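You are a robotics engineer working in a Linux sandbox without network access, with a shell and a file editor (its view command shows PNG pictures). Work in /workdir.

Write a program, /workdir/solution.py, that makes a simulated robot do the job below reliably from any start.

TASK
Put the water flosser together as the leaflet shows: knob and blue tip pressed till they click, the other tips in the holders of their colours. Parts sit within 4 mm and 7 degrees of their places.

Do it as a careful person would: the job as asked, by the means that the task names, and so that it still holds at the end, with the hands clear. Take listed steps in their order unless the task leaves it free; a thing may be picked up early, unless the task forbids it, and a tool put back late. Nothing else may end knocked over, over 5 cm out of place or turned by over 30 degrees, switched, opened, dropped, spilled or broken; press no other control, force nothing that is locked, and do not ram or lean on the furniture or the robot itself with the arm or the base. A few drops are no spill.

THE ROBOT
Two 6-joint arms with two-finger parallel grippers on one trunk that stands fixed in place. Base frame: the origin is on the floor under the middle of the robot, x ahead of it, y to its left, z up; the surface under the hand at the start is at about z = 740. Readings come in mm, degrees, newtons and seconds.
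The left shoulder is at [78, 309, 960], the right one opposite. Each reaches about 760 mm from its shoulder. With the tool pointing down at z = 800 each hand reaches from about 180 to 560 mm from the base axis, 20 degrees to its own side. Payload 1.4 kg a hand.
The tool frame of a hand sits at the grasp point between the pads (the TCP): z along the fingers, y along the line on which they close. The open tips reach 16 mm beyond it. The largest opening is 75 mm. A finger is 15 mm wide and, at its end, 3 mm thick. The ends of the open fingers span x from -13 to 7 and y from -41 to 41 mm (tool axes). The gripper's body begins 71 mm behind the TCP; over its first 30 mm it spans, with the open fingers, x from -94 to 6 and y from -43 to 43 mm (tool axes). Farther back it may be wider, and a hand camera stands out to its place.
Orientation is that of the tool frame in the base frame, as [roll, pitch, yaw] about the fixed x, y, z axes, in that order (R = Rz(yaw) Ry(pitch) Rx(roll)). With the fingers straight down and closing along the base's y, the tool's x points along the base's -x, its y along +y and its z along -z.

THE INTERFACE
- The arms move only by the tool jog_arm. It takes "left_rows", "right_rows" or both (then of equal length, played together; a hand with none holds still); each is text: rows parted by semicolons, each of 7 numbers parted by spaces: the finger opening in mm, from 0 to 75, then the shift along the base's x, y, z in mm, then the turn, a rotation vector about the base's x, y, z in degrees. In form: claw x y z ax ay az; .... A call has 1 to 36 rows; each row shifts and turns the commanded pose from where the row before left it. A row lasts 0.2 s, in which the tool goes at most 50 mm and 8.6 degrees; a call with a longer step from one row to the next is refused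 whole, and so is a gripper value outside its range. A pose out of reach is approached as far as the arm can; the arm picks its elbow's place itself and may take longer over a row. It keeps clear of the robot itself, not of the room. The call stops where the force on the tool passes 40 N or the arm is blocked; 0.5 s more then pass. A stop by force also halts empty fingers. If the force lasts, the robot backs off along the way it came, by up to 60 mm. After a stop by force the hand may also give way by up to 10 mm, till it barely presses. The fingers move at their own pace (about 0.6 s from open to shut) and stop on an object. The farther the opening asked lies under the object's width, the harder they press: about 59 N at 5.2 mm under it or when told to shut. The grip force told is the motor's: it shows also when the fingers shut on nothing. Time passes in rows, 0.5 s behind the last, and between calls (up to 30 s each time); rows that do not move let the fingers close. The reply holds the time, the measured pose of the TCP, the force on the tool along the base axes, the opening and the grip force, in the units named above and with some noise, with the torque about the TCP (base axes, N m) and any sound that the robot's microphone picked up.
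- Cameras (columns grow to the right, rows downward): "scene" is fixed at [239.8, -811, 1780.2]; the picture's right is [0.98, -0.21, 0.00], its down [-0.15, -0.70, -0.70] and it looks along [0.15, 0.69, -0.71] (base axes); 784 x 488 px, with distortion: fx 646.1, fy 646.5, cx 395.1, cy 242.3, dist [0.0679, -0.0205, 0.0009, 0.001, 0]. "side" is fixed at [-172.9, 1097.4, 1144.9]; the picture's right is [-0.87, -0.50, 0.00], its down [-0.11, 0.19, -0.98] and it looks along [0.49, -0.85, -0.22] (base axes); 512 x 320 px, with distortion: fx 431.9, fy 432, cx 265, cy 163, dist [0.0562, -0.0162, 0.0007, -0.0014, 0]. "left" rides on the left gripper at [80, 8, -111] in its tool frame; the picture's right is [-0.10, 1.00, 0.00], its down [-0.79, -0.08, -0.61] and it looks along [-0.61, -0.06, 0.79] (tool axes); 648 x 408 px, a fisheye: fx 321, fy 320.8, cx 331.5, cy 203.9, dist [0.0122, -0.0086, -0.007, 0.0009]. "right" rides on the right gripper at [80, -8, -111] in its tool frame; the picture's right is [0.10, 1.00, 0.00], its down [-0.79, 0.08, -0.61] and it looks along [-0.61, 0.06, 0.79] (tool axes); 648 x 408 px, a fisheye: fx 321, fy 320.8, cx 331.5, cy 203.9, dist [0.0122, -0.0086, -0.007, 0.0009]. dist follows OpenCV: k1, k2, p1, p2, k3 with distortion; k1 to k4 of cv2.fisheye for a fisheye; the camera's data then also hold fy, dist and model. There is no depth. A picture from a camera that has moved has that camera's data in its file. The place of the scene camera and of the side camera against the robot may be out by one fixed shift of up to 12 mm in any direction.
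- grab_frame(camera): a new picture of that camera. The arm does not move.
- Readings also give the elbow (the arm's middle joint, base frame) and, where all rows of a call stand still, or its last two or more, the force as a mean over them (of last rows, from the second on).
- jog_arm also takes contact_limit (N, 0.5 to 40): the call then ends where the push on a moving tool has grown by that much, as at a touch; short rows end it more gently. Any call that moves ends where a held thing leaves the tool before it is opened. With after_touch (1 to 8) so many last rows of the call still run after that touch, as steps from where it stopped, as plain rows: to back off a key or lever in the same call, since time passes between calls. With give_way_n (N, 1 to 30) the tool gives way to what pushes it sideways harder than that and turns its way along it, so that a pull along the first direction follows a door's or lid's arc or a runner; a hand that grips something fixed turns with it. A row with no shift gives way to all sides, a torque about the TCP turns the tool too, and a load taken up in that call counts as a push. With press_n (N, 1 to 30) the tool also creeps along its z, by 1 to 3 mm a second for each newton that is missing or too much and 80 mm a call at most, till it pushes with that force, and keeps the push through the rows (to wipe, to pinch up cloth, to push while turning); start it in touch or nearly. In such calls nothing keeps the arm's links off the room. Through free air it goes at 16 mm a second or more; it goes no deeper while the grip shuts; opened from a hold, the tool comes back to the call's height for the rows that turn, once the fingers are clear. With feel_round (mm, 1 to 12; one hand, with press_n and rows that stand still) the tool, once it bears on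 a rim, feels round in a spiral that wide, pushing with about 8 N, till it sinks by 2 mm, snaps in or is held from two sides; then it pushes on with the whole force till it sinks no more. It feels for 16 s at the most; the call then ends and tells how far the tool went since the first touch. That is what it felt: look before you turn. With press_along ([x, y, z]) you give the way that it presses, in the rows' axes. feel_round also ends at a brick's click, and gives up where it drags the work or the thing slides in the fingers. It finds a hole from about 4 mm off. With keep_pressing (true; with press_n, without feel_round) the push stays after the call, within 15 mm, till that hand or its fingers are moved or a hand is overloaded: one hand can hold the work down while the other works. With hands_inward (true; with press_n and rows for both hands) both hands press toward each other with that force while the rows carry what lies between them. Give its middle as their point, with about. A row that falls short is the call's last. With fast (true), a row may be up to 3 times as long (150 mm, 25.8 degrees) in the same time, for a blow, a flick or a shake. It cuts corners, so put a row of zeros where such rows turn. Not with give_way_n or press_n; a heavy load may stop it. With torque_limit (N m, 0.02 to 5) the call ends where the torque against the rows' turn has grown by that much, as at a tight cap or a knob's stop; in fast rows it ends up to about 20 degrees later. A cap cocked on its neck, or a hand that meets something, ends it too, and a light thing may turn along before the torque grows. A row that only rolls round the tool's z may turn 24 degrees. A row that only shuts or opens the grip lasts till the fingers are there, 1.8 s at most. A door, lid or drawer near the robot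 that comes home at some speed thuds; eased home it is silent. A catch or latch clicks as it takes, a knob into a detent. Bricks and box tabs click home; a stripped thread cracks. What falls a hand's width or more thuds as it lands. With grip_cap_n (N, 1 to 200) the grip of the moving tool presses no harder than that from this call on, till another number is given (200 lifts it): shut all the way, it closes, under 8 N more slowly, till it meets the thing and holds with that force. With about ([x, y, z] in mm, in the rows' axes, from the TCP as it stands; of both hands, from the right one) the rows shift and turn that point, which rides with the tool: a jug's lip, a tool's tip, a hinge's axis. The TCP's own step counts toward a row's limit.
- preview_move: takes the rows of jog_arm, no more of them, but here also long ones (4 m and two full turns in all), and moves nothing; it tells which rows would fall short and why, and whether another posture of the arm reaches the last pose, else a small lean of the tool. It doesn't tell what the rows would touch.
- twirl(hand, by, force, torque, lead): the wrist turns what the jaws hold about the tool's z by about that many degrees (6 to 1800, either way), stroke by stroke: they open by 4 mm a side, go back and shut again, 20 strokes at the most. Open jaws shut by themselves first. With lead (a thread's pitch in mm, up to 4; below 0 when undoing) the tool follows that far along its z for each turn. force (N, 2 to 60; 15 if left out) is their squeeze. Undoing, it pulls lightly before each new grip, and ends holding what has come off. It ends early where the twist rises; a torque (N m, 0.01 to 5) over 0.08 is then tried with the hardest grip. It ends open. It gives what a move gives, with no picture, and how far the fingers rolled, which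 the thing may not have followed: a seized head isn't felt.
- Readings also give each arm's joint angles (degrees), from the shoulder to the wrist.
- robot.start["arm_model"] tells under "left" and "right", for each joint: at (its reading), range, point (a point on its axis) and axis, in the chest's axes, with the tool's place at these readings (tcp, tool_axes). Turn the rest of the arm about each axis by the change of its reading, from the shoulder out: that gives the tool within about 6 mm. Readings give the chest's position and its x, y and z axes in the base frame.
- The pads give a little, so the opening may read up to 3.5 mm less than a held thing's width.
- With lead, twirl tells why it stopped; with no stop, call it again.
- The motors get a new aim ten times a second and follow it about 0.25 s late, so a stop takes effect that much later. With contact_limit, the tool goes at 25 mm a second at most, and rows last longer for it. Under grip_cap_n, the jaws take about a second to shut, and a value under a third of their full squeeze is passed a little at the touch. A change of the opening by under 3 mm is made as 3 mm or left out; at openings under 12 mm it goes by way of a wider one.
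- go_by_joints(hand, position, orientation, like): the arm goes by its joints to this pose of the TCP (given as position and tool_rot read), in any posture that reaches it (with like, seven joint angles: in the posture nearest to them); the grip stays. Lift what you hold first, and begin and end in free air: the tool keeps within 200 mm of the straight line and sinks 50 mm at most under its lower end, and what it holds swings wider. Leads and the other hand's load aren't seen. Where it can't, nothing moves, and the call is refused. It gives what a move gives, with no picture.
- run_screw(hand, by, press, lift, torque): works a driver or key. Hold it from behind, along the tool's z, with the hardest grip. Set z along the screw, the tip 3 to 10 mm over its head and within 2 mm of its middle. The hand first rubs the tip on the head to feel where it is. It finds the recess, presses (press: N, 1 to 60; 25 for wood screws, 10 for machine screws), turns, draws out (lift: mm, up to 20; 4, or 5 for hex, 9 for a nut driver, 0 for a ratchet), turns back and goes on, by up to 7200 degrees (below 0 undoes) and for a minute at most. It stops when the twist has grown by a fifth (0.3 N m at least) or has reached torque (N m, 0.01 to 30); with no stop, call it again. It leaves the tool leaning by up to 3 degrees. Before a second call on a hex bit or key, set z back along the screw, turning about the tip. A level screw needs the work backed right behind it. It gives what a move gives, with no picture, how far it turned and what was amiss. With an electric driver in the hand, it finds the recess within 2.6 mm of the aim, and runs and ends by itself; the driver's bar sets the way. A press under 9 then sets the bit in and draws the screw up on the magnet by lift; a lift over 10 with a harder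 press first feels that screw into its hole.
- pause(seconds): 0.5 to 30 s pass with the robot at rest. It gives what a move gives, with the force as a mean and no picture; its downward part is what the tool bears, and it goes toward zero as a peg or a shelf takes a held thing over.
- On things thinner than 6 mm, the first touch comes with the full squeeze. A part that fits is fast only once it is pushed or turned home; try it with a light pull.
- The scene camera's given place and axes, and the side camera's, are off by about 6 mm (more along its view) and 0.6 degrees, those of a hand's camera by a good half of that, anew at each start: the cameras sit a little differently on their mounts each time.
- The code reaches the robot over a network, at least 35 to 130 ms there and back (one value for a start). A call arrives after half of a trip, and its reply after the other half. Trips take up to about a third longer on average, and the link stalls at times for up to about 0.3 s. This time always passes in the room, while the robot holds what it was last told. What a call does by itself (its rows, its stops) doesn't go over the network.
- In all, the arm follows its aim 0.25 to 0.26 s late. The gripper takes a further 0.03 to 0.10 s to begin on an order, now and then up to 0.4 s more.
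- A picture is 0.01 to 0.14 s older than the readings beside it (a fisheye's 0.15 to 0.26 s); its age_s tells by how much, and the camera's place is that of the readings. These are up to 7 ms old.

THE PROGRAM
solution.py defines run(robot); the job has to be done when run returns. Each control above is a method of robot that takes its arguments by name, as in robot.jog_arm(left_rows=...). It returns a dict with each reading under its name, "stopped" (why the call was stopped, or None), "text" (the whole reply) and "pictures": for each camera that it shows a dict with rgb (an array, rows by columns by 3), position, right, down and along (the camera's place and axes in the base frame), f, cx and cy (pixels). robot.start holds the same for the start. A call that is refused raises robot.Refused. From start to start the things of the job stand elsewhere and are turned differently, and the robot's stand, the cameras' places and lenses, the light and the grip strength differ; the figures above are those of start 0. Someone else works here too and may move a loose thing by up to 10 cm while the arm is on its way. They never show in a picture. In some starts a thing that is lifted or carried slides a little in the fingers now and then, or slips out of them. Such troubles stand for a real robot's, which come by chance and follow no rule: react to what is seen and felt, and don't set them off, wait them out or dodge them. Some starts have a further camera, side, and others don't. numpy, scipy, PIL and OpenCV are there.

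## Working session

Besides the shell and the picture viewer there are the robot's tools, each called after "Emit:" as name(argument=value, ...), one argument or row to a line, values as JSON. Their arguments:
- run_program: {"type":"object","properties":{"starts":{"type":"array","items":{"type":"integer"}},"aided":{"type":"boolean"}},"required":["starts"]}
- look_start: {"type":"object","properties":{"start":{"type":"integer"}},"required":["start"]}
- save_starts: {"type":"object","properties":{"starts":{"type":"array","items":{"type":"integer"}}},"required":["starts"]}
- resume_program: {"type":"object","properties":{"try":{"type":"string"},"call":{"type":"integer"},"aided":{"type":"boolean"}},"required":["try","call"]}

Start 0 reads:
time_s: 0.0
left_position: [319.6, 451.4, 971.8]
left_tool_rot: [-179.6, 0.1, -179.1]
left_force: [-0.6, -0.9, 0.0]
left_wrist_torque: [0.01, 0.02, 0.02]
left_grip_width: 75.0
left_grip_force: 0.1
left_joint angles: [-26.8, 14.9, 0.0, 89.5, 75.6, 89.6, -25.9]
left_elbow: [138.1, 340.0, 1214.9]
right_position: [314.0, -352.2, 970.1]
right_tool_rot: [-179.9, -1.1, 179.4]
right_force: [0.3, 0.6, 0.5]
right_wrist_torque: [0.01, 0.0, -0.01]
right_grip_width: 75.0
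right_grip_force: 0.0
right_joint angles: [-9.9, 7.7, 0.0, 98.8, 74.5, 90.3, -9.3]
right_elbow: [114.2, -309.0, 1222.2]
chest position: [0.1, -0.0, 960.3]
chest axes: [[1.0, 0.0, 0.0], [0.0, 1.0, 0.0], [0.0, 0.0, 1.0]]
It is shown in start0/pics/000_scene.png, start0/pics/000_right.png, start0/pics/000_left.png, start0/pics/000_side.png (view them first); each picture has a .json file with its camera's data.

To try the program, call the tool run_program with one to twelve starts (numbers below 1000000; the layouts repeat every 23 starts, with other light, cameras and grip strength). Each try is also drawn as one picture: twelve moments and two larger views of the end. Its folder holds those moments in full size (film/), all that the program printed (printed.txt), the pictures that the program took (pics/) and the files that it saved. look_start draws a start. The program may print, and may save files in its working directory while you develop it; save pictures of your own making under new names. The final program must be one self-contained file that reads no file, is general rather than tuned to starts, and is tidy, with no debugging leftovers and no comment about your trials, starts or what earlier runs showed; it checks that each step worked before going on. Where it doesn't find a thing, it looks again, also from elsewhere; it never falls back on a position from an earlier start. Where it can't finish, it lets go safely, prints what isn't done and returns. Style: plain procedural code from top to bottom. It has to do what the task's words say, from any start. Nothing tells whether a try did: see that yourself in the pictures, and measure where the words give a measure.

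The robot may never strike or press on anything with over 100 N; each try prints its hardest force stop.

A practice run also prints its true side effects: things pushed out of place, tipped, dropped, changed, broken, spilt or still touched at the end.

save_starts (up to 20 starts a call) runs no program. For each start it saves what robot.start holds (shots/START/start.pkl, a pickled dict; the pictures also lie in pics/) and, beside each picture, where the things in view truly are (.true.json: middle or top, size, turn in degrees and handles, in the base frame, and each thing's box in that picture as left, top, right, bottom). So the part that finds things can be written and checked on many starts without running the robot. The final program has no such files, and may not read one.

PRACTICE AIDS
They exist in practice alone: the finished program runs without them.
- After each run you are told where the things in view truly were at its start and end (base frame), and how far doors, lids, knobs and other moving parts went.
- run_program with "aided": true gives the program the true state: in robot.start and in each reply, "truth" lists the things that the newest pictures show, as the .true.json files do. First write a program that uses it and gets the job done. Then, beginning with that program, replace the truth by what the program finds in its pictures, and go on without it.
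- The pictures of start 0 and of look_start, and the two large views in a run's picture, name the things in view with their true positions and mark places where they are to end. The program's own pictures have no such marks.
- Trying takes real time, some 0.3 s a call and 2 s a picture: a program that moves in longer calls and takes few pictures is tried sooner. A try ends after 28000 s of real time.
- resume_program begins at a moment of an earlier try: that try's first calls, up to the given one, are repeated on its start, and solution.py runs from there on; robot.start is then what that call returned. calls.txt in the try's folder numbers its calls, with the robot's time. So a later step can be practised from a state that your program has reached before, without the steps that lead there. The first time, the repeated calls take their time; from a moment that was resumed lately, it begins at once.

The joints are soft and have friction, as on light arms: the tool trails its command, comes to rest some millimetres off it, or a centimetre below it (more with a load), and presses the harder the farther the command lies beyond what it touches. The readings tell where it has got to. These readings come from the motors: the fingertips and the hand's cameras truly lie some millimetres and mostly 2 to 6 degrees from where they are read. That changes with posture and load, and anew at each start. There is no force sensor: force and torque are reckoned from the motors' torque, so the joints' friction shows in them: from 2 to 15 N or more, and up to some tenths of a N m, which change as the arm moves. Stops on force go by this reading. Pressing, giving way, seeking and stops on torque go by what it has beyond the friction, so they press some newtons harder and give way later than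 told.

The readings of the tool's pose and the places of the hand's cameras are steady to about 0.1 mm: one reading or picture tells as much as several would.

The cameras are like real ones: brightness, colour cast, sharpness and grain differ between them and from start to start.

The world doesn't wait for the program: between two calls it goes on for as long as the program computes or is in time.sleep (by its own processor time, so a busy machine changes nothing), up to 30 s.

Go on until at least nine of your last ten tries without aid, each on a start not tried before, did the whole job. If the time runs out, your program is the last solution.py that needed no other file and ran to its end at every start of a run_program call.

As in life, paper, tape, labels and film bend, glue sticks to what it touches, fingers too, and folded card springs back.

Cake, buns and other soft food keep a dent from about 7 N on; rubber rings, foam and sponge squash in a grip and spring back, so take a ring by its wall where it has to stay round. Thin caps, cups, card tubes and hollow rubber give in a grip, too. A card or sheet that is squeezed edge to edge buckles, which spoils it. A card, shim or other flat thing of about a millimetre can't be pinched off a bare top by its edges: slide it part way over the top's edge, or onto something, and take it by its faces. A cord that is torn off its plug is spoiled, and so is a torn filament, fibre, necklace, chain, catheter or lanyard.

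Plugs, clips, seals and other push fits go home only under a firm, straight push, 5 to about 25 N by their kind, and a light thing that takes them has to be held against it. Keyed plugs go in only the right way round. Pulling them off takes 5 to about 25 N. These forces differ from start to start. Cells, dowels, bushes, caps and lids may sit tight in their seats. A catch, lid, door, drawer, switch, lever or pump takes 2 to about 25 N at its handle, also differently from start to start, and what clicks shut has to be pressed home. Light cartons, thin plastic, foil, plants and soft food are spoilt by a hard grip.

```bash
cd /workdir; ls -laR . | head -60; cat start0/pics/*.json; nproc; free -g; python3 -V
```

```text
.:
total 16
drwxr-xr-x  4 agent agent 4096 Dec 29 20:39 .
drwxr-xr-x 22 root  root  4096 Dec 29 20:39 ..
drwxr-xr-x  2 agent agent 4096 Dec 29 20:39 pics
drwxr-xr-x  3 agent agent 4096 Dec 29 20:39 start0

./pics:
total 8
drwxr-xr-x 2 agent agent 4096 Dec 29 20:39 .
drwxr-xr-x 4 agent agent 4096 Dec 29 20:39 ..

./start0:
total 12
drwxr-xr-x 3 agent agent 4096 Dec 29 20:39 .
drwxr-xr-x 4 agent agent 4096 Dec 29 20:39 ..
drwxr-xr-x 2 agent agent 4096 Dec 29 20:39 pics

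./start0/pics:
total 1496
drwxr-xr-x 2 agent agent   4096 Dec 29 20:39 .
drwxr-xr-x 3 agent agent   4096 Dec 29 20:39 ..
-rw-r--r-- 1 agent agent    273 Jan  1  1970 000_left.json
-rw-r--r-- 1 agent agent 409446 Jan  1  1970 000_left.png
-rw-r--r-- 1 agent agent    272 Jan  1  1970 000_right.json
-rw-r--r-- 1 agent agent 391386 Jan  1  1970 000_right.png
-rw-r--r-- 1 agent agent    271 Jan  1  1970 000_scene.json
-rw-r--r-- 1 agent agent 452401 Jan  1  1970 000_scene.png
-rw-r--r-- 1 agent agent    278 Jan  1  1970 000_side.json
-rw-r--r-- 1 agent agent 246988 Jan  1  1970 000_side.png
{"position": [238.7, 459.4, 1082.2], "right": [0.0816, 0.9967, -0.0076], "down": [0.786, -0.0597, 0.6154], "along": [0.6129, -0.0562, -0.7882], "f": 321.0, "cx": 331.5, "cy": 203.9, "fy": 320.8, "dist": [0.0122, -0.0086, -0.007, 0.0009], "model": "fisheye", "age_s": 0.171}{"position": [235.2, -359.4, 1081.5], "right": [-0.0869, 0.9962, 0.0001], "down": [0.7982, 0.0696, 0.5984], "along": [0.596, 0.0521, -0.8012], "f": 321.0, "cx": 331.5, "cy": 203.9, "fy": 320.8, "dist": [0.0122, -0.0086, -0.007, 0.0009], "model": "fisheye", "age_s": 0.189}{"position": [239.8, -811.0, 1780.2], "right": [0.9776, -0.2104, 0.0], "down": [-0.15, -0.697, -0.7013], "along": [0.1475, 0.6856, -0.7129], "f": 646.1, "cx": 395.1, "cy": 242.3, "fy": 646.5, "dist": [0.0679, -0.0205, 0.0009, 0.001, 0], "model": "radial", "age_s": 0.083}{"position": [-172.9, 1097.4, 1144.9], "right": [-0.8657, -0.5006, 0.0], "down": [-0.1084, 0.1875, -0.9763], "along": [0.4888, -0.8451, -0.2166], "f": 431.9, "cx": 265.0, "cy": 163.0, "fy": 432.0, "dist": [0.0562, -0.0162, 0.0007, -0.0014, 0], "model": "radial", "age_s": 0.093}2
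               total        used        free      shared  buff/cache   available
Mem:               3           0           3           0           0           3
Swap:              0           0           0
Python 3.13.15
```

View /workdir/start0/pics/000_scene.png

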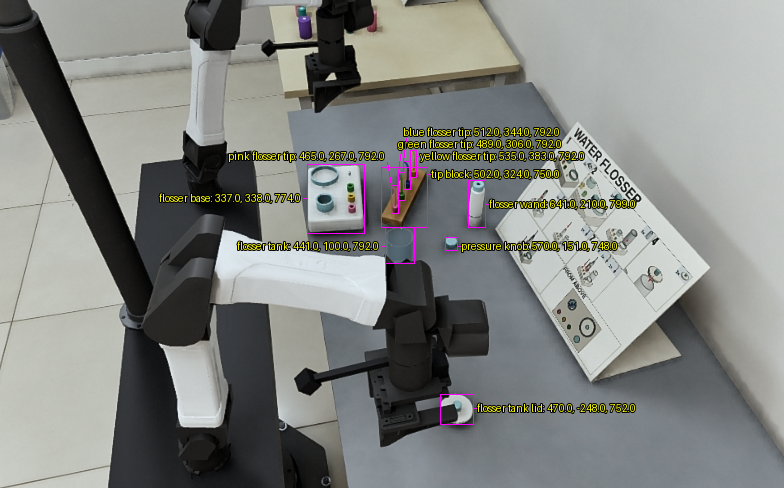

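View /workdir/start0/pics/000_right.png

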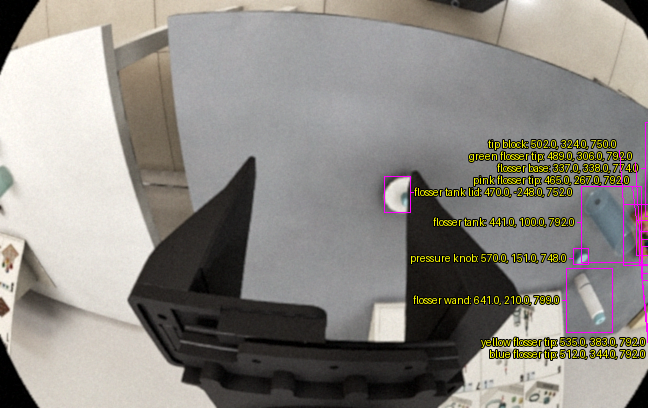

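View /workdir/start0/pics/000_left.png

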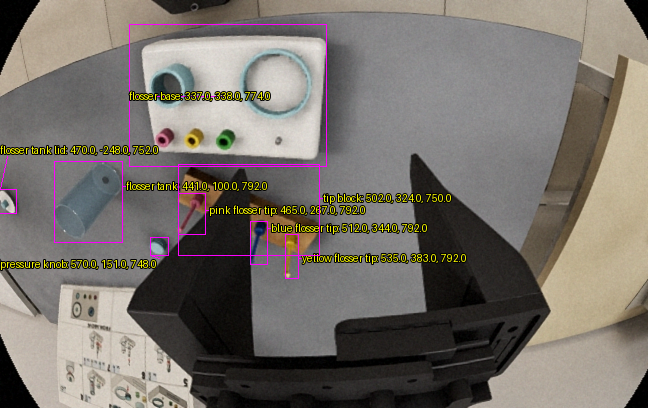

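View /workdir/start0/pics/000_side.png

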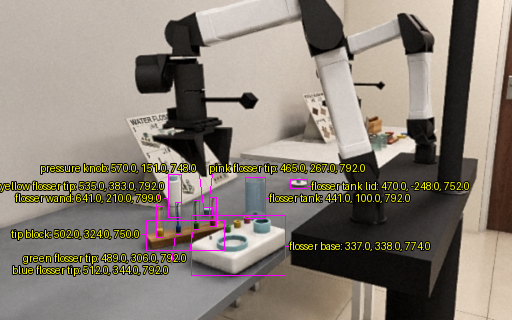

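Emit:
save_starts(
  starts=[0,1,2,3,4,5,6,7,8,9,10,11],
)

```text
shots/0: start.pkl, pics/000_scene.true.json, pics/000_right.true.json, pics/000_left.true.json, pics/000_side.true.json
shots/1: start.pkl, pics/000_scene.true.json, pics/000_right.true.json, pics/000_left.true.json, pics/000_side.true.json
shots/2: start.pkl, pics/000_scene.true.json, pics/000_right.true.json, pics/000_left.true.json, pics/000_side.true.json
shots/3: start.pkl, pics/000_scene.true.json, pics/000_right.true.json, pics/000_left.true.json, pics/000_side.true.json
shots/4: start.pkl, pics/000_scene.true.json, pics/000_right.true.json, pics/000_left.true.json, pics/000_side.true.json
shots/5: start.pkl, pics/000_scene.true.json, pics/000_right.true.json, pics/000_left.true.json, pics/000_side.true.json
shots/6: start.pkl, pics/000_scene.true.json, pics/000_right.true.json, pics/000_left.true.json, pics/000_side.true.json
shots/7: start.pkl, pics/000_scene.true.json, pics/000_right.true.json, pics/000_left.true.json, pics/000_side.true.json
shots/8: start.pkl, pics/000_scene.true.json, pics/000_right.true.json, pics/000_left.true.json, pics/000_side.true.json
shots/9: start.pkl, pics/000_scene.true.json, pics/000_right.true.json, pics/000_left.true.json, pics/000_side.true.json
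shots/10: start.pkl, pics/000_scene.true.json, pics/000_right.true.json, pics/000_left.true.json, pics/000_side.true.json
shots/11: start.pkl, pics/000_scene.true.json, pics/000_right.true.json, pics/000_left.true.json, pics/000_side.true.json
```

Emit:
look_start(
  start=1,
)

```text
time_s: 0.0
left_position: [321.3, 363.2, 971.4]
left_tool_rot: [179.9, 0.1, 179.1]
left_force: [1.1, 0.5, 0.6]
left_wrist_torque: [-0.03, -0.01, -0.01]
left_grip_width: 74.9
left_grip_force: 0.1
left_joint angles: [-11.5, 8.5, 0.0, 97.3, 74.0, 90.1, -12.4]
left_elbow: [118.0, 311.8, 1221.1]
right_position: [270.2, -18.3, 972.2]
right_tool_rot: [-179.9, 0.1, -178.8]
right_force: [0.5, 0.1, 0.0]
right_wrist_torque: [0.0, 0.0, 0.03]
right_grip_width: 74.9
right_grip_force: 0.0
right_joint angles: [48.1, 24.2, 0.0, 76.9, 78.9, 90.2, 46.9]
right_elbow: [146.0, -203.9, 1201.1]
chest position: [0.0, 0.1, 959.8]
chest axes: [[1.0, 0.0004, 0.0], [-0.0004, 1.0, 0.0], [0.0, 0.0, 1.0]]
pictures: runs/002_start1/pics/000_scene.png, runs/002_start1/pics/000_right.png, runs/002_start1/pics/000_left.png, runs/002_start1/pics/000_side.png
```

Emit:
save_starts(
  starts=[12,13,14,15,16,17,18,19,20,21,22],
)

```text
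shots/12: start.pkl, pics/000_scene.true.json, pics/000_right.true.json, pics/000_left.true.json, pics/000_side.true.json
shots/13: start.pkl, pics/000_scene.true.json, pics/000_right.true.json, pics/000_left.true.json, pics/000_side.true.json
shots/14: start.pkl, pics/000_scene.true.json, pics/000_right.true.json, pics/000_left.true.json, pics/000_side.true.json
shots/15: start.pkl, pics/000_scene.true.json, pics/000_right.true.json, pics/000_left.true.json, pics/000_side.true.json
shots/16: start.pkl, pics/000_scene.true.json, pics/000_right.true.json, pics/000_left.true.json, pics/000_side.true.json
shots/17: start.pkl, pics/000_scene.true.json, pics/000_right.true.json, pics/000_left.true.json, pics/000_side.true.json
shots/18: start.pkl, pics/000_scene.true.json, pics/000_right.true.json, pics/000_left.true.json, pics/000_side.true.json
shots/19: start.pkl, pics/000_scene.true.json, pics/000_right.true.json, pics/000_left.true.json, pics/000_side.true.json
shots/20: start.pkl, pics/000_scene.true.json, pics/000_right.true.json, pics/000_left.true.json, pics/000_side.true.json
shots/21: start.pkl, pics/000_scene.true.json, pics/000_right.true.json, pics/000_left.true.json, pics/000_side.true.json
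shots/22: start.pkl, pics/000_scene.true.json, pics/000_right.true.json, pics/000_left.true.json, pics/000_side.true.json
```

```bash
cd /workdir; ls -R shots/0 runs; cat shots/0/pics/000_scene.true.json; python3 -c "
import pickle
s=pickle.load(open('shots/0/start.pkl','rb'))
for k,v in s.items():
    if k=='pictures':
        for c,p in v.items(): print(c,{a:(b if a!='rgb' else b.shape) for a,b in p.items()})
    else: print(k,repr(v))
"; pip list 2>/dev/null
```

```text
runs:
002_start1

runs/002_start1:
pics

runs/002_start1/pics:
000_left.json
000_left.png
000_right.json
000_right.png
000_scene.json
000_scene.png
000_side.json
000_side.png

shots/0:
pics
start.pkl

shots/0/pics:
000_left.json
000_left.png
000_left.true.json
000_right.json
000_right.png
000_right.true.json
000_scene.json
000_scene.png
000_scene.true.json
000_side.json
000_side.png
000_side.true.json
{"time_s": 0.0, "things": [{"name": "flosser base", "centre": [337.0, 338.0, 774.0], "size": [190.0, 125.0, 68.0], "yaw": 83.0, "tilt": 0, "foot_top_z": [740.0, 808.0], "box": [307, 164, 364, 233]}, {"name": "flosser tank", "centre": [441.0, 100.0, 792.0], "size": [58.0, 58.0, 105.0], "yaw": 16.0, "tilt": 0, "foot_top_z": [740.0, 845.0], "box": [385, 227, 414, 263]}, {"name": "flosser tank lid", "centre": [470.0, -248.0, 752.0], "size": [58.0, 58.0, 25.0], "yaw": -35.0, "tilt": 0, "foot_top_z": [740.0, 765.0], "box": [440, 394, 473, 424]}, {"name": "flosser wand", "centre": [641.0, 210.0, 799.0], "size": [30.0, 30.0, 119.0], "yaw": 132.0, "tilt": 0, "foot_top_z": [740.0, 859.0], "box": [468, 180, 485, 227]}, {"name": "pink flosser tip", "centre": [465.0, 267.0, 792.0], "size": [14.0, 18.0, 91.0], "yaw": -121.0, "tilt": 0, "foot_top_z": [746.0, 838.0], "box": [391, 185, 398, 213]}, {"name": "yellow flosser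 tip", "centre": [535.0, 383.0, 792.0], "size": [14.0, 18.0, 91.0], "yaw": -121.0, "tilt": 0, "foot_top_z": [746.0, 838.0], "box": [410, 150, 416, 177]}, {"name": "green flosser tip", "centre": [489.0, 306.0, 792.0], "size": [14.0, 18.0, 91.0], "yaw": -121.0, "tilt": 0, "foot_top_z": [746.0, 838.0], "box": [398, 172, 405, 200]}, {"name": "pressure knob", "centre": [570.0, 151.0, 748.0], "size": [26.0, 26.0, 16.0], "yaw": 141.0, "tilt": 0, "foot_top_z": [740.0, 756.0], "box": [445, 237, 457, 250]}, {"name": "blue flosser tip", "centre": [512.0, 344.0, 792.0], "size": [14.0, 18.0, 91.0], "yaw": -121.0, "tilt": 0, "foot_top_z": [746.0, 838.0], "box": [403, 161, 410, 189]}, {"name": "tip block", "centre": [502.0, 324.0, 750.0], "size": [190.0, 50.0, 20.0], "yaw": -121.0, "tilt": 0, "foot_top_z": [740.0, 760.0], "box": [381, 167, 427, 227]}]}stopped None
text 'time_s: 0.0\nleft_position: [319.6, 451.4, 971.8]\nleft_tool_rot: [-179.6, 0.1, -179.1]\nleft_force: [-0.6, -0.9, 0.0]\nleft_wrist_torque: [0.01, 0.02, 0.02]\nleft_grip_width: 75.0\nleft_grip_force: 0.1\nleft_joint angles: [-26.8, 14.9, 0.0, 89.5, 75.6, 89.6, -25.9]\nleft_elbow: [138.1, 340.0, 1214.9]\nright_position: [314.0, -352.2, 970.1]\nright_tool_rot: [-179.9, -1.1, 179.4]\nright_force: [0.3, 0.6, 0.5]\nright_wrist_torque: [0.01, 0.0, -0.01]\nright_grip_width: 75.0\nright_grip_force: 0.0\nright_joint angles: [-9.9, 7.7, 0.0, 98.8, 74.5, 90.3, -9.3]\nright_elbow: [114.2, -309.0, 1222.2]\nchest position: [0.1, -0.0, 960.3]\nchest axes: [[1.0, 0.0, 0.0], [0.0, 1.0, 0.0], [0.0, 0.0, 1.0]]'
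time_s 0.0
left_position [319.6, 451.4, 971.8]
left_tool_rot [-179.6, 0.1, -179.1]
left_force [-0.6, -0.9, 0.0]
left_wrist_torque [0.01, 0.02, 0.02]
left_grip_width 75.0
left_grip_force 0.1
left_joint angles [-26.8, 14.9, 0.0, 89.5, 75.6, 89.6, -25.9]
left_elbow [138.1, 340.0, 1214.9]
right_position [314.0, -352.2, 970.1]
right_tool_rot [-179.9, -1.1, 179.4]
right_force [0.3, 0.6, 0.5]
right_wrist_torque [0.01, 0.0, -0.01]
right_grip_width 75.0
right_grip_force 0.0
right_joint angles [-9.9, 7.7, 0.0, 98.8, 74.5, 90.3, -9.3]
right_elbow [114.2, -309.0, 1222.2]
chest position [0.1, -0.0, 960.3]
chest axes [[1.0, 0.0, 0.0], [0.0, 1.0, 0.0], [0.0, 0.0, 1.0]]
scene {'position': array([ 239.8, -811. , 1780.2]), 'right': array([ 0.9776, -0.2104,  0.    ]), 'down': array([-0.15  , -0.697 , -0.7013]), 'along': array([ 0.1475,  0.6856, -0.7129]), 'f': 646.1, 'cx': 395.1, 'cy': 242.3, 'fy': 646.5, 'dist': array([ 0.0679, -0.0205,  0.0009,  0.001 ,  0.    ]), 'model': 'radial', 'age_s': 0.083, 'rgb': (488, 784, 3)}
right {'position': array([ 235.2, -359.4, 1081.5]), 'right': array([-8.690e-02,  9.962e-01,  1.000e-04]), 'down': array([0.7982, 0.0696, 0.5984]), 'along': array([ 0.596 ,  0.0521, -0.8012]), 'f': 321.0, 'cx': 331.5, 'cy': 203.9, 'fy': 320.8, 'dist': array([ 0.0122, -0.0086, -0.007 ,  0.0009]), 'model': 'fisheye', 'age_s': 0.189, 'rgb': (408, 648, 3)}
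left {'position': array([ 238.7,  459.4, 1082.2]), 'right': array([ 0.0816,  0.9967, -0.0076]), 'down': array([ 0.786 , -0.0597,  0.6154]), 'along': array([ 0.6129, -0.0562, -0.7882]), 'f': 321.0, 'cx': 331.5, 'cy': 203.9, 'fy': 320.8, 'dist': array([ 0.0122, -0.0086, -0.007 ,  0.0009]), 'model': 'fisheye', 'age_s': 0.171, 'rgb': (408, 648, 3)}
side {'position': array([-172.9, 1097.4, 1144.9]), 'right': array([-0.8657, -0.5006,  0.    ]), 'down': array([-0.1084,  0.1875, -0.9763]), 'along': array([ 0.4888, -0.8451, -0.2166]), 'f': 431.9, 'cx': 265.0, 'cy': 163.0, 'fy': 432.0, 'dist': array([ 0.0562, -0.0162,  0.0007, -0.0014,  0.    ]), 'model': 'radial', 'age_s': 0.093, 'rgb': (320, 512, 3)}
arm_model {'left': {'at': [-26.81, 14.9, 0.0, 89.53, 75.64, 89.57, -25.88], 'range': [[-148.0, 173.0], [-88.0, 118.0], [0.0, 0.0], [2.0, 175.0], [-88.0, 88.0], [2.0, 178.0], [-118.0, 118.0]], 'point': [[60.0, 300.0, -40.9], [77.9, 309.0, 0.0], [77.9, 309.0, 0.0], [138.5, 339.6, 255.1], [363.6, 453.4, 252.1], [398.7, 471.2, 178.1], [363.5, 453.1, 142.8]], 'axis': [[0.0, 0.0, -1.0], [-0.4511, 0.8925, 0.0], [0.0, 0.0, 0.0], [-0.4511, 0.8925, 0.0], [-0.4511, 0.8925, 0.0], [0.8925, 0.4511, -0.0015], [-0.0021, 0.0074, 1.0]], 'slides': [False, False, False, False, False, False, False], 'tcp': [319.8, 451.4, 11.7], 'tool_axes': [[-0.9999, -0.0162, -0.002], [-0.0162, 0.9998, -0.0074], [0.0021, -0.0074, -1.0]]}, 'right': {'at': [-9.91, 7.67, 0.0, 98.83, 74.54, 90.25, -9.32], 'range': [[-148.0, 173.0], [-88.0, 118.0], [0.0, 0.0], [2.0, 175.0], [-88.0, 88.0], [2.0, 178.0], [-118.0, 118.0]], 'point': [[60.0, -300.0, -40.9], [79.7, -303.4, 0.0], [79.7, -303.4, 0.0], [114.4, -309.5, 261.6], [362.6, -352.8, 249.5], [400.2, -359.4, 174.8], [360.6, -352.7, 140.3]], 'axis': [[0.0, 0.0, 1.0], [0.172, 0.9851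, 0.0], [0.0, 0.0, 0.0], [0.172, 0.9851, 0.0], [0.172, 0.9851, 0.0], [-0.9849, 0.172, 0.0183], [-0.0187, -0.0012, -0.9998]], 'slides': [False, False, False, False, False, False, False], 'tcp': [314.2, -352.4, 10.1], 'tool_axes': [[-0.9998, 0.0102, 0.0187], [0.0101, 0.9999, -0.0013], [-0.0187, -0.0012, -0.9998]]}}
```

View /workdir/runs/002_start1/pics/000_scene.png

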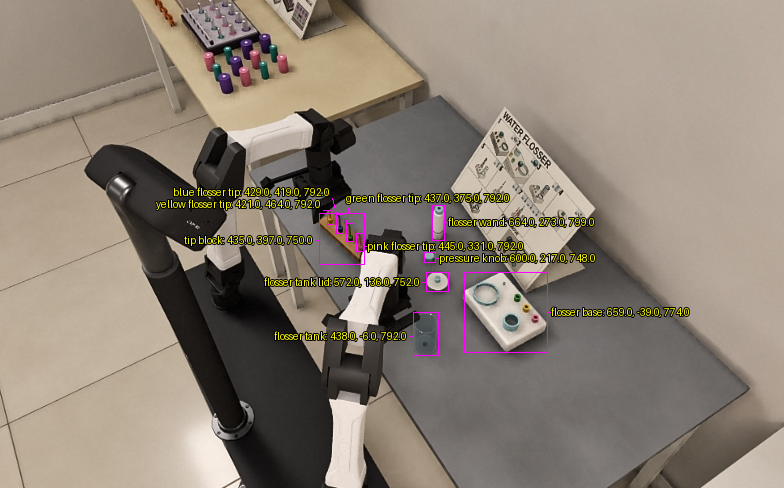

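```bash
cd /workdir; cat > /tmp/tab.py <<'E'
import json,glob,pickle,numpy as np
from PIL import Image
names=['flosser base','flosser tank','flosser tank lid','flosser wand','pressure knob','tip block']
for s in range(23):
    th={}
    for f in glob.glob(f'shots/{s}/pics/*.true.json'):
        for t in json.load(open(f))['things']: th[t['name']]=t
    st=pickle.load(open(f'shots/{s}/start.pkl','rb'))
    print(s,' | '.join('%s %d,%d,%d y%d'%(n.split()[-1],*th[n]['centre'],th[n]['yaw']) if n in th else n+' ?' for n in names), len(th),list(st['pictures'])[3:], np.round(st['pictures']['scene']['position']))
    if s<3 or len(th)!=10: print([ (n,t['size'],t['foot_top_z']) for n,t in th.items()])
ims=[Image.open(f'shots/{s}/pics/000_scene.png') for s in range(23)]
for k in range(2):
    W=Image.new('RGB',(784*3,488*4))
    for i,im in enumerate(ims[k*12:k*12+12]): W.paste(im,((i%3)*784,(i//3)*488))
    W.save(f'/tmp/m{k}.png')
E
python3 /tmp/tab.py; python3 -c "import cv2,scipy,numpy;print(cv2.__version__,scipy.__version__,numpy.__version__)"; python3 -c "import matplotlib; print(matplotlib.__version__)"; python3 -c "import torch"; which gcc g++
```

```text
0 base 337,338,774 y83 | tank 441,100,792 y16 | lid 470,-248,752 y-35 | wand 641,210,799 y132 | knob 570,151,748 y141 | block 502,324,750 y-121 10 ['side'] [ 240. -811. 1780.]
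[('flosser base', [190.0, 125.0, 68.0], [740.0, 808.0]), ('flosser tank', [58.0, 58.0, 105.0], [740.0, 845.0]), ('flosser tank lid', [58.0, 58.0, 25.0], [740.0, 765.0]), ('flosser wand', [30.0, 30.0, 119.0], [740.0, 859.0]), ('pink flosser tip', [14.0, 18.0, 91.0], [746.0, 838.0]), ('yellow flosser tip', [14.0, 18.0, 91.0], [746.0, 838.0]), ('green flosser tip', [14.0, 18.0, 91.0], [746.0, 838.0]), ('pressure knob', [26.0, 26.0, 16.0], [740.0, 756.0]), ('blue flosser tip', [14.0, 18.0, 91.0], [746.0, 838.0]), ('tip block', [190.0, 50.0, 20.0], [740.0, 760.0])]
1 base 659,-39,774 y89 | tank 438,-6,792 y150 | lid 572,136,752 y51 | wand 664,273,799 y74 | knob 600,217,748 y66 | block 435,397,750 y-80 10 ['side'] [ -49. -678. 2156.]
[('flosser base', [190.0, 125.0, 68.0], [740.0, 808.0]), ('flosser tank', [58.0, 58.0, 105.0], [740.0, 845.0]), ('flosser tank lid', [58.0, 58.0, 25.0], [740.0, 765.0]), ('flosser wand', [30.0, 30.0, 119.0], [740.0, 859.0]), ('pink flosser tip', [14.0, 18.0, 91.0], [746.0, 838.0]), ('yellow flosser tip', [14.0, 18.0, 91.0], [746.0, 838.0]), ('green flosser tip', [14.0, 18.0, 91.0], [746.0, 838.0]), ('pressure knob', [26.0, 26.0, 16.0], [740.0, 756.0]), ('blue flosser tip', [14.0, 18.0, 91.0], [746.0, 838.0]), ('tip block', [190.0, 50.0, 20.0], [740.0, 760.0])]
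2 base 598,-21,774 y149 | tank 661,-194,792 y68 | lid 423,-157,752 y52 | wand 641,350,799 y-122 | knob 369,44,748 y27 | block 486,200,750 y-66 10 ['side'] [ 185. -451. 1703.]
[('flosser base', [190.0, 125.0, 68.0], [740.0, 808.0]), ('flosser tank', [58.0, 58.0, 105.0], [740.0, 845.0]), ('flosser tank lid', [58.0, 58.0, 25.0], [740.0, 765.0]), ('flosser wand', [30.0, 30.0, 119.0], [740.0, 859.0]), ('pink flosser tip', [14.0, 18.0, 91.0], [746.0, 838.0]), ('yellow flosser tip', [14.0, 18.0, 91.0], [746.0, 838.0]), ('green flosser tip', [14.0, 18.0, 91.0], [746.0, 838.0]), ('pressure knob', [26.0, 26.0, 16.0], [740.0, 756.0]), ('blue flosser tip', [14.0, 18.0, 91.0], [746.0, 838.0]), ('tip block', [190.0, 50.0, 20.0], [740.0, 760.0])]
3 base 480,22,774 y111 | tank 689,-224,792 y134 | lid 402,-201,752 y77 | wand 545,167,799 y82 | knob 633,0,748 y80 | block 440,253,750 y-113 10 ['side'] [ 571.  847. 1789.]
4 base 626,20,774 y93 | tank 374,-171,792 y-120 | lid 625,-365,752 y60 | wand 442,50,799 y15 | knob 484,-197,748 y-121 | block 429,181,750 y-113 10 ['side'] [ 679. -545. 1650.]
5 base 423,122,774 y159 | tank 366,-54,792 y40 | lid 522,-162,752 y-167 | wand 432,293,799 y163 | knob 586,12,748 y68 | block 502,384,750 y-95 10 ['side'] [ 113. -388. 1693.]
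6 base 538,86,774 y-58 | tank 459,-190,792 y-121 | lid 556,-119,752 y-5 | wand 387,-4,799 y87 | knob 365,-84,748 y-47 | block 346,239,750 y-73 10 ['side'] [ 188. -532. 1623.]
7 base 522,42,774 y-118 | tank 463,-261,792 y168 | lid 634,-169,752 y96 | wand 736,225,799 y81 | knob 705,-187,748 y-79 | block 523,316,750 y-95 10 ['side'] [ 431.  893. 1422.]
8 base 520,23,774 y-139 | tank 337,-91,792 y-14 | lid 427,-238,752 y56 | wand 438,171,799 y-158 | knob 305,71,748 y139 | block 353,308,750 y-65 10 ['side'] [ 607. -855. 1698.]
9 base 336,-26,774 y109 | tank 539,-33,792 y180 | lid 438,-276,752 y-77 | wand 342,200,799 y27 | knob 288,-281,748 y-86 | block 520,161,750 y-112 10 ['side'] [ 135. -981. 1546.]
10 base 634,-6,774 y-72 | tank 468,-267,792 y-159 | lid 639,-193,752 y-63 | wand 486,399,799 y129 | knob 472,-120,748 y-58 | block 483,202,750 y-99 10 ['side'] [ 285. -560. 1659.]
11 base 630,131,774 y-85 | tank 479,106,792 y163 | lid 527,-53,752 y0 | wand 696,309,799 y-32 | knob 511,33,748 y8 | block 422,309,750 y-88 10 ['side'] [  26. -532. 1923.]
12 base 500,66,774 y-39 | tank 443,-113,792 y155 | lid 713,75,752 y-91 | wand 659,264,799 y-142 | knob 667,148,748 y21 | block 511,326,750 y-128 10 ['side'] [ 163. -519. 1645.]
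13 base 497,94,774 y105 | tank 495,-241,792 y95 | lid 333,-244,752 y-33 | wand 621,225,799 y98 | knob 370,-66,748 y40 | block 350,366,750 y-66 11 ['side'] [ 589.  638. 1542.]
[('flosser base', [190.0, 125.0, 68.0], [740.0, 808.0]), ('flosser tank', [58.0, 58.0, 105.0], [740.0, 845.0]), ('flosser tank lid', [58.0, 58.0, 25.0], [740.0, 765.0]), ('flosser wand', [30.0, 30.0, 119.0], [740.0, 859.0]), ('pink flosser tip', [14.0, 18.0, 91.0], [746.0, 838.0]), ('yellow flosser tip', [14.0, 18.0, 91.0], [746.0, 838.0]), ('green flosser tip', [14.0, 18.0, 91.0], [746.0, 838.0]), ('pressure knob', [26.0, 26.0, 16.0], [740.0, 756.0]), ('blue flosser tip', [14.0, 18.0, 91.0], [746.0, 838.0]), ('tip block', [190.0, 50.0, 20.0], [740.0, 760.0]), ('leaflet', [420.0, 193.0, 265.0], [740.0, 1005.0])]
14 base 420,-138,774 y49 | tank 475,-396,792 y-17 | lid 377,-323,752 y40 | wand 461,153,799 y53 | knob 672,-122,748 y26 | block 389,138,750 y-91 10 ['side'] [  38. -639. 1424.]
15 base 521,-63,774 y169 | tank 490,99,792 y158 | lid 283,-16,752 y-80 | wand 484,309,799 y-119 | knob 257,-85,748 y-30 | block 335,324,750 y-69 10 ['side'] [ 778.  572. 1532.]
16 base 493,4,774 y95 | tank 347,-200,792 y103 | lid 364,123,752 y23 | wand 637,267,799 y-86 | knob 598,104,748 y-104 | block 412,366,750 y-112 10 ['side'] [ 206.  751. 1559.]
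17 base 591,93,774 y-93 | tank 755,154,792 y112 | lid 518,-167,752 y-53 | wand 571,235,799 y-87 | knob 484,-3,748 y-74 | block 487,322,750 y-102 10 ['side'] [ 501. -666. 1541.]
18 base 510,74,774 y178 | tank 626,-266,792 y58 | lid 579,-99,752 y-85 | wand 664,32,799 y-161 | knob 385,-114,748 y-123 | block 529,317,750 y-78 10 ['side'] [   8. 1011. 2270.]
19 base 616,-1,774 y115 | tank 457,-35,792 y-120 | lid 383,105,752 y-160 | wand 431,491,799 y-149 | knob 546,253,748 y-121 | block 445,298,750 y-113 10 ['side'] [ 854.  -82. 1636.]
20 base 569,129,774 y-91 | tank 532,-126,792 y-47 | lid 519,-241,752 y72 | wand 387,45,799 y-126 | knob 385,-119,748 y-169 | block 401,202,750 y-99 10 ['side'] [ 285.  677. 1584.]
21 base 558,144,774 y179 | tank 489,-23,792 y178 | lid 341,117,752 y140 | wand 587,-60,799 y131 | knob 332,-77,748 y33 | block 434,337,750 y-87 10 ['side'] [ 870.  582. 1558.]
22 base 532,123,774 y-166 | tank 592,-138,792 y-163 | lid 361,-59,752 y-110 | wand 428,319,799 y-36 | knob 447,-203,748 y-171 | block 541,351,750 y-104 10 ['side'] [ 101.  577. 1652.]
4.12.0 1.16.1 2.3.5Traceback (most recent call last):
  File "<string>", line 1, in <module>
    import matplotlib; print(matplotlib.__version__)
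    ^^^^^^^^^^^^^^^^^
ModuleNotFoundError: No module named 'matplotlib'
Traceback (most recent call last):
  File "<string>", line 1, in <module>
    import torch
ModuleNotFoundError: No module named 'torch'
which: no gcc in (/usr/local/sbin:/usr/local/bin:/usr/sbin:/usr/bin:/sbin:/bin)
which: no g++ in (/usr/local/sbin:/usr/local/bin:/usr/sbin:/usr/bin:/sbin:/bin)
```

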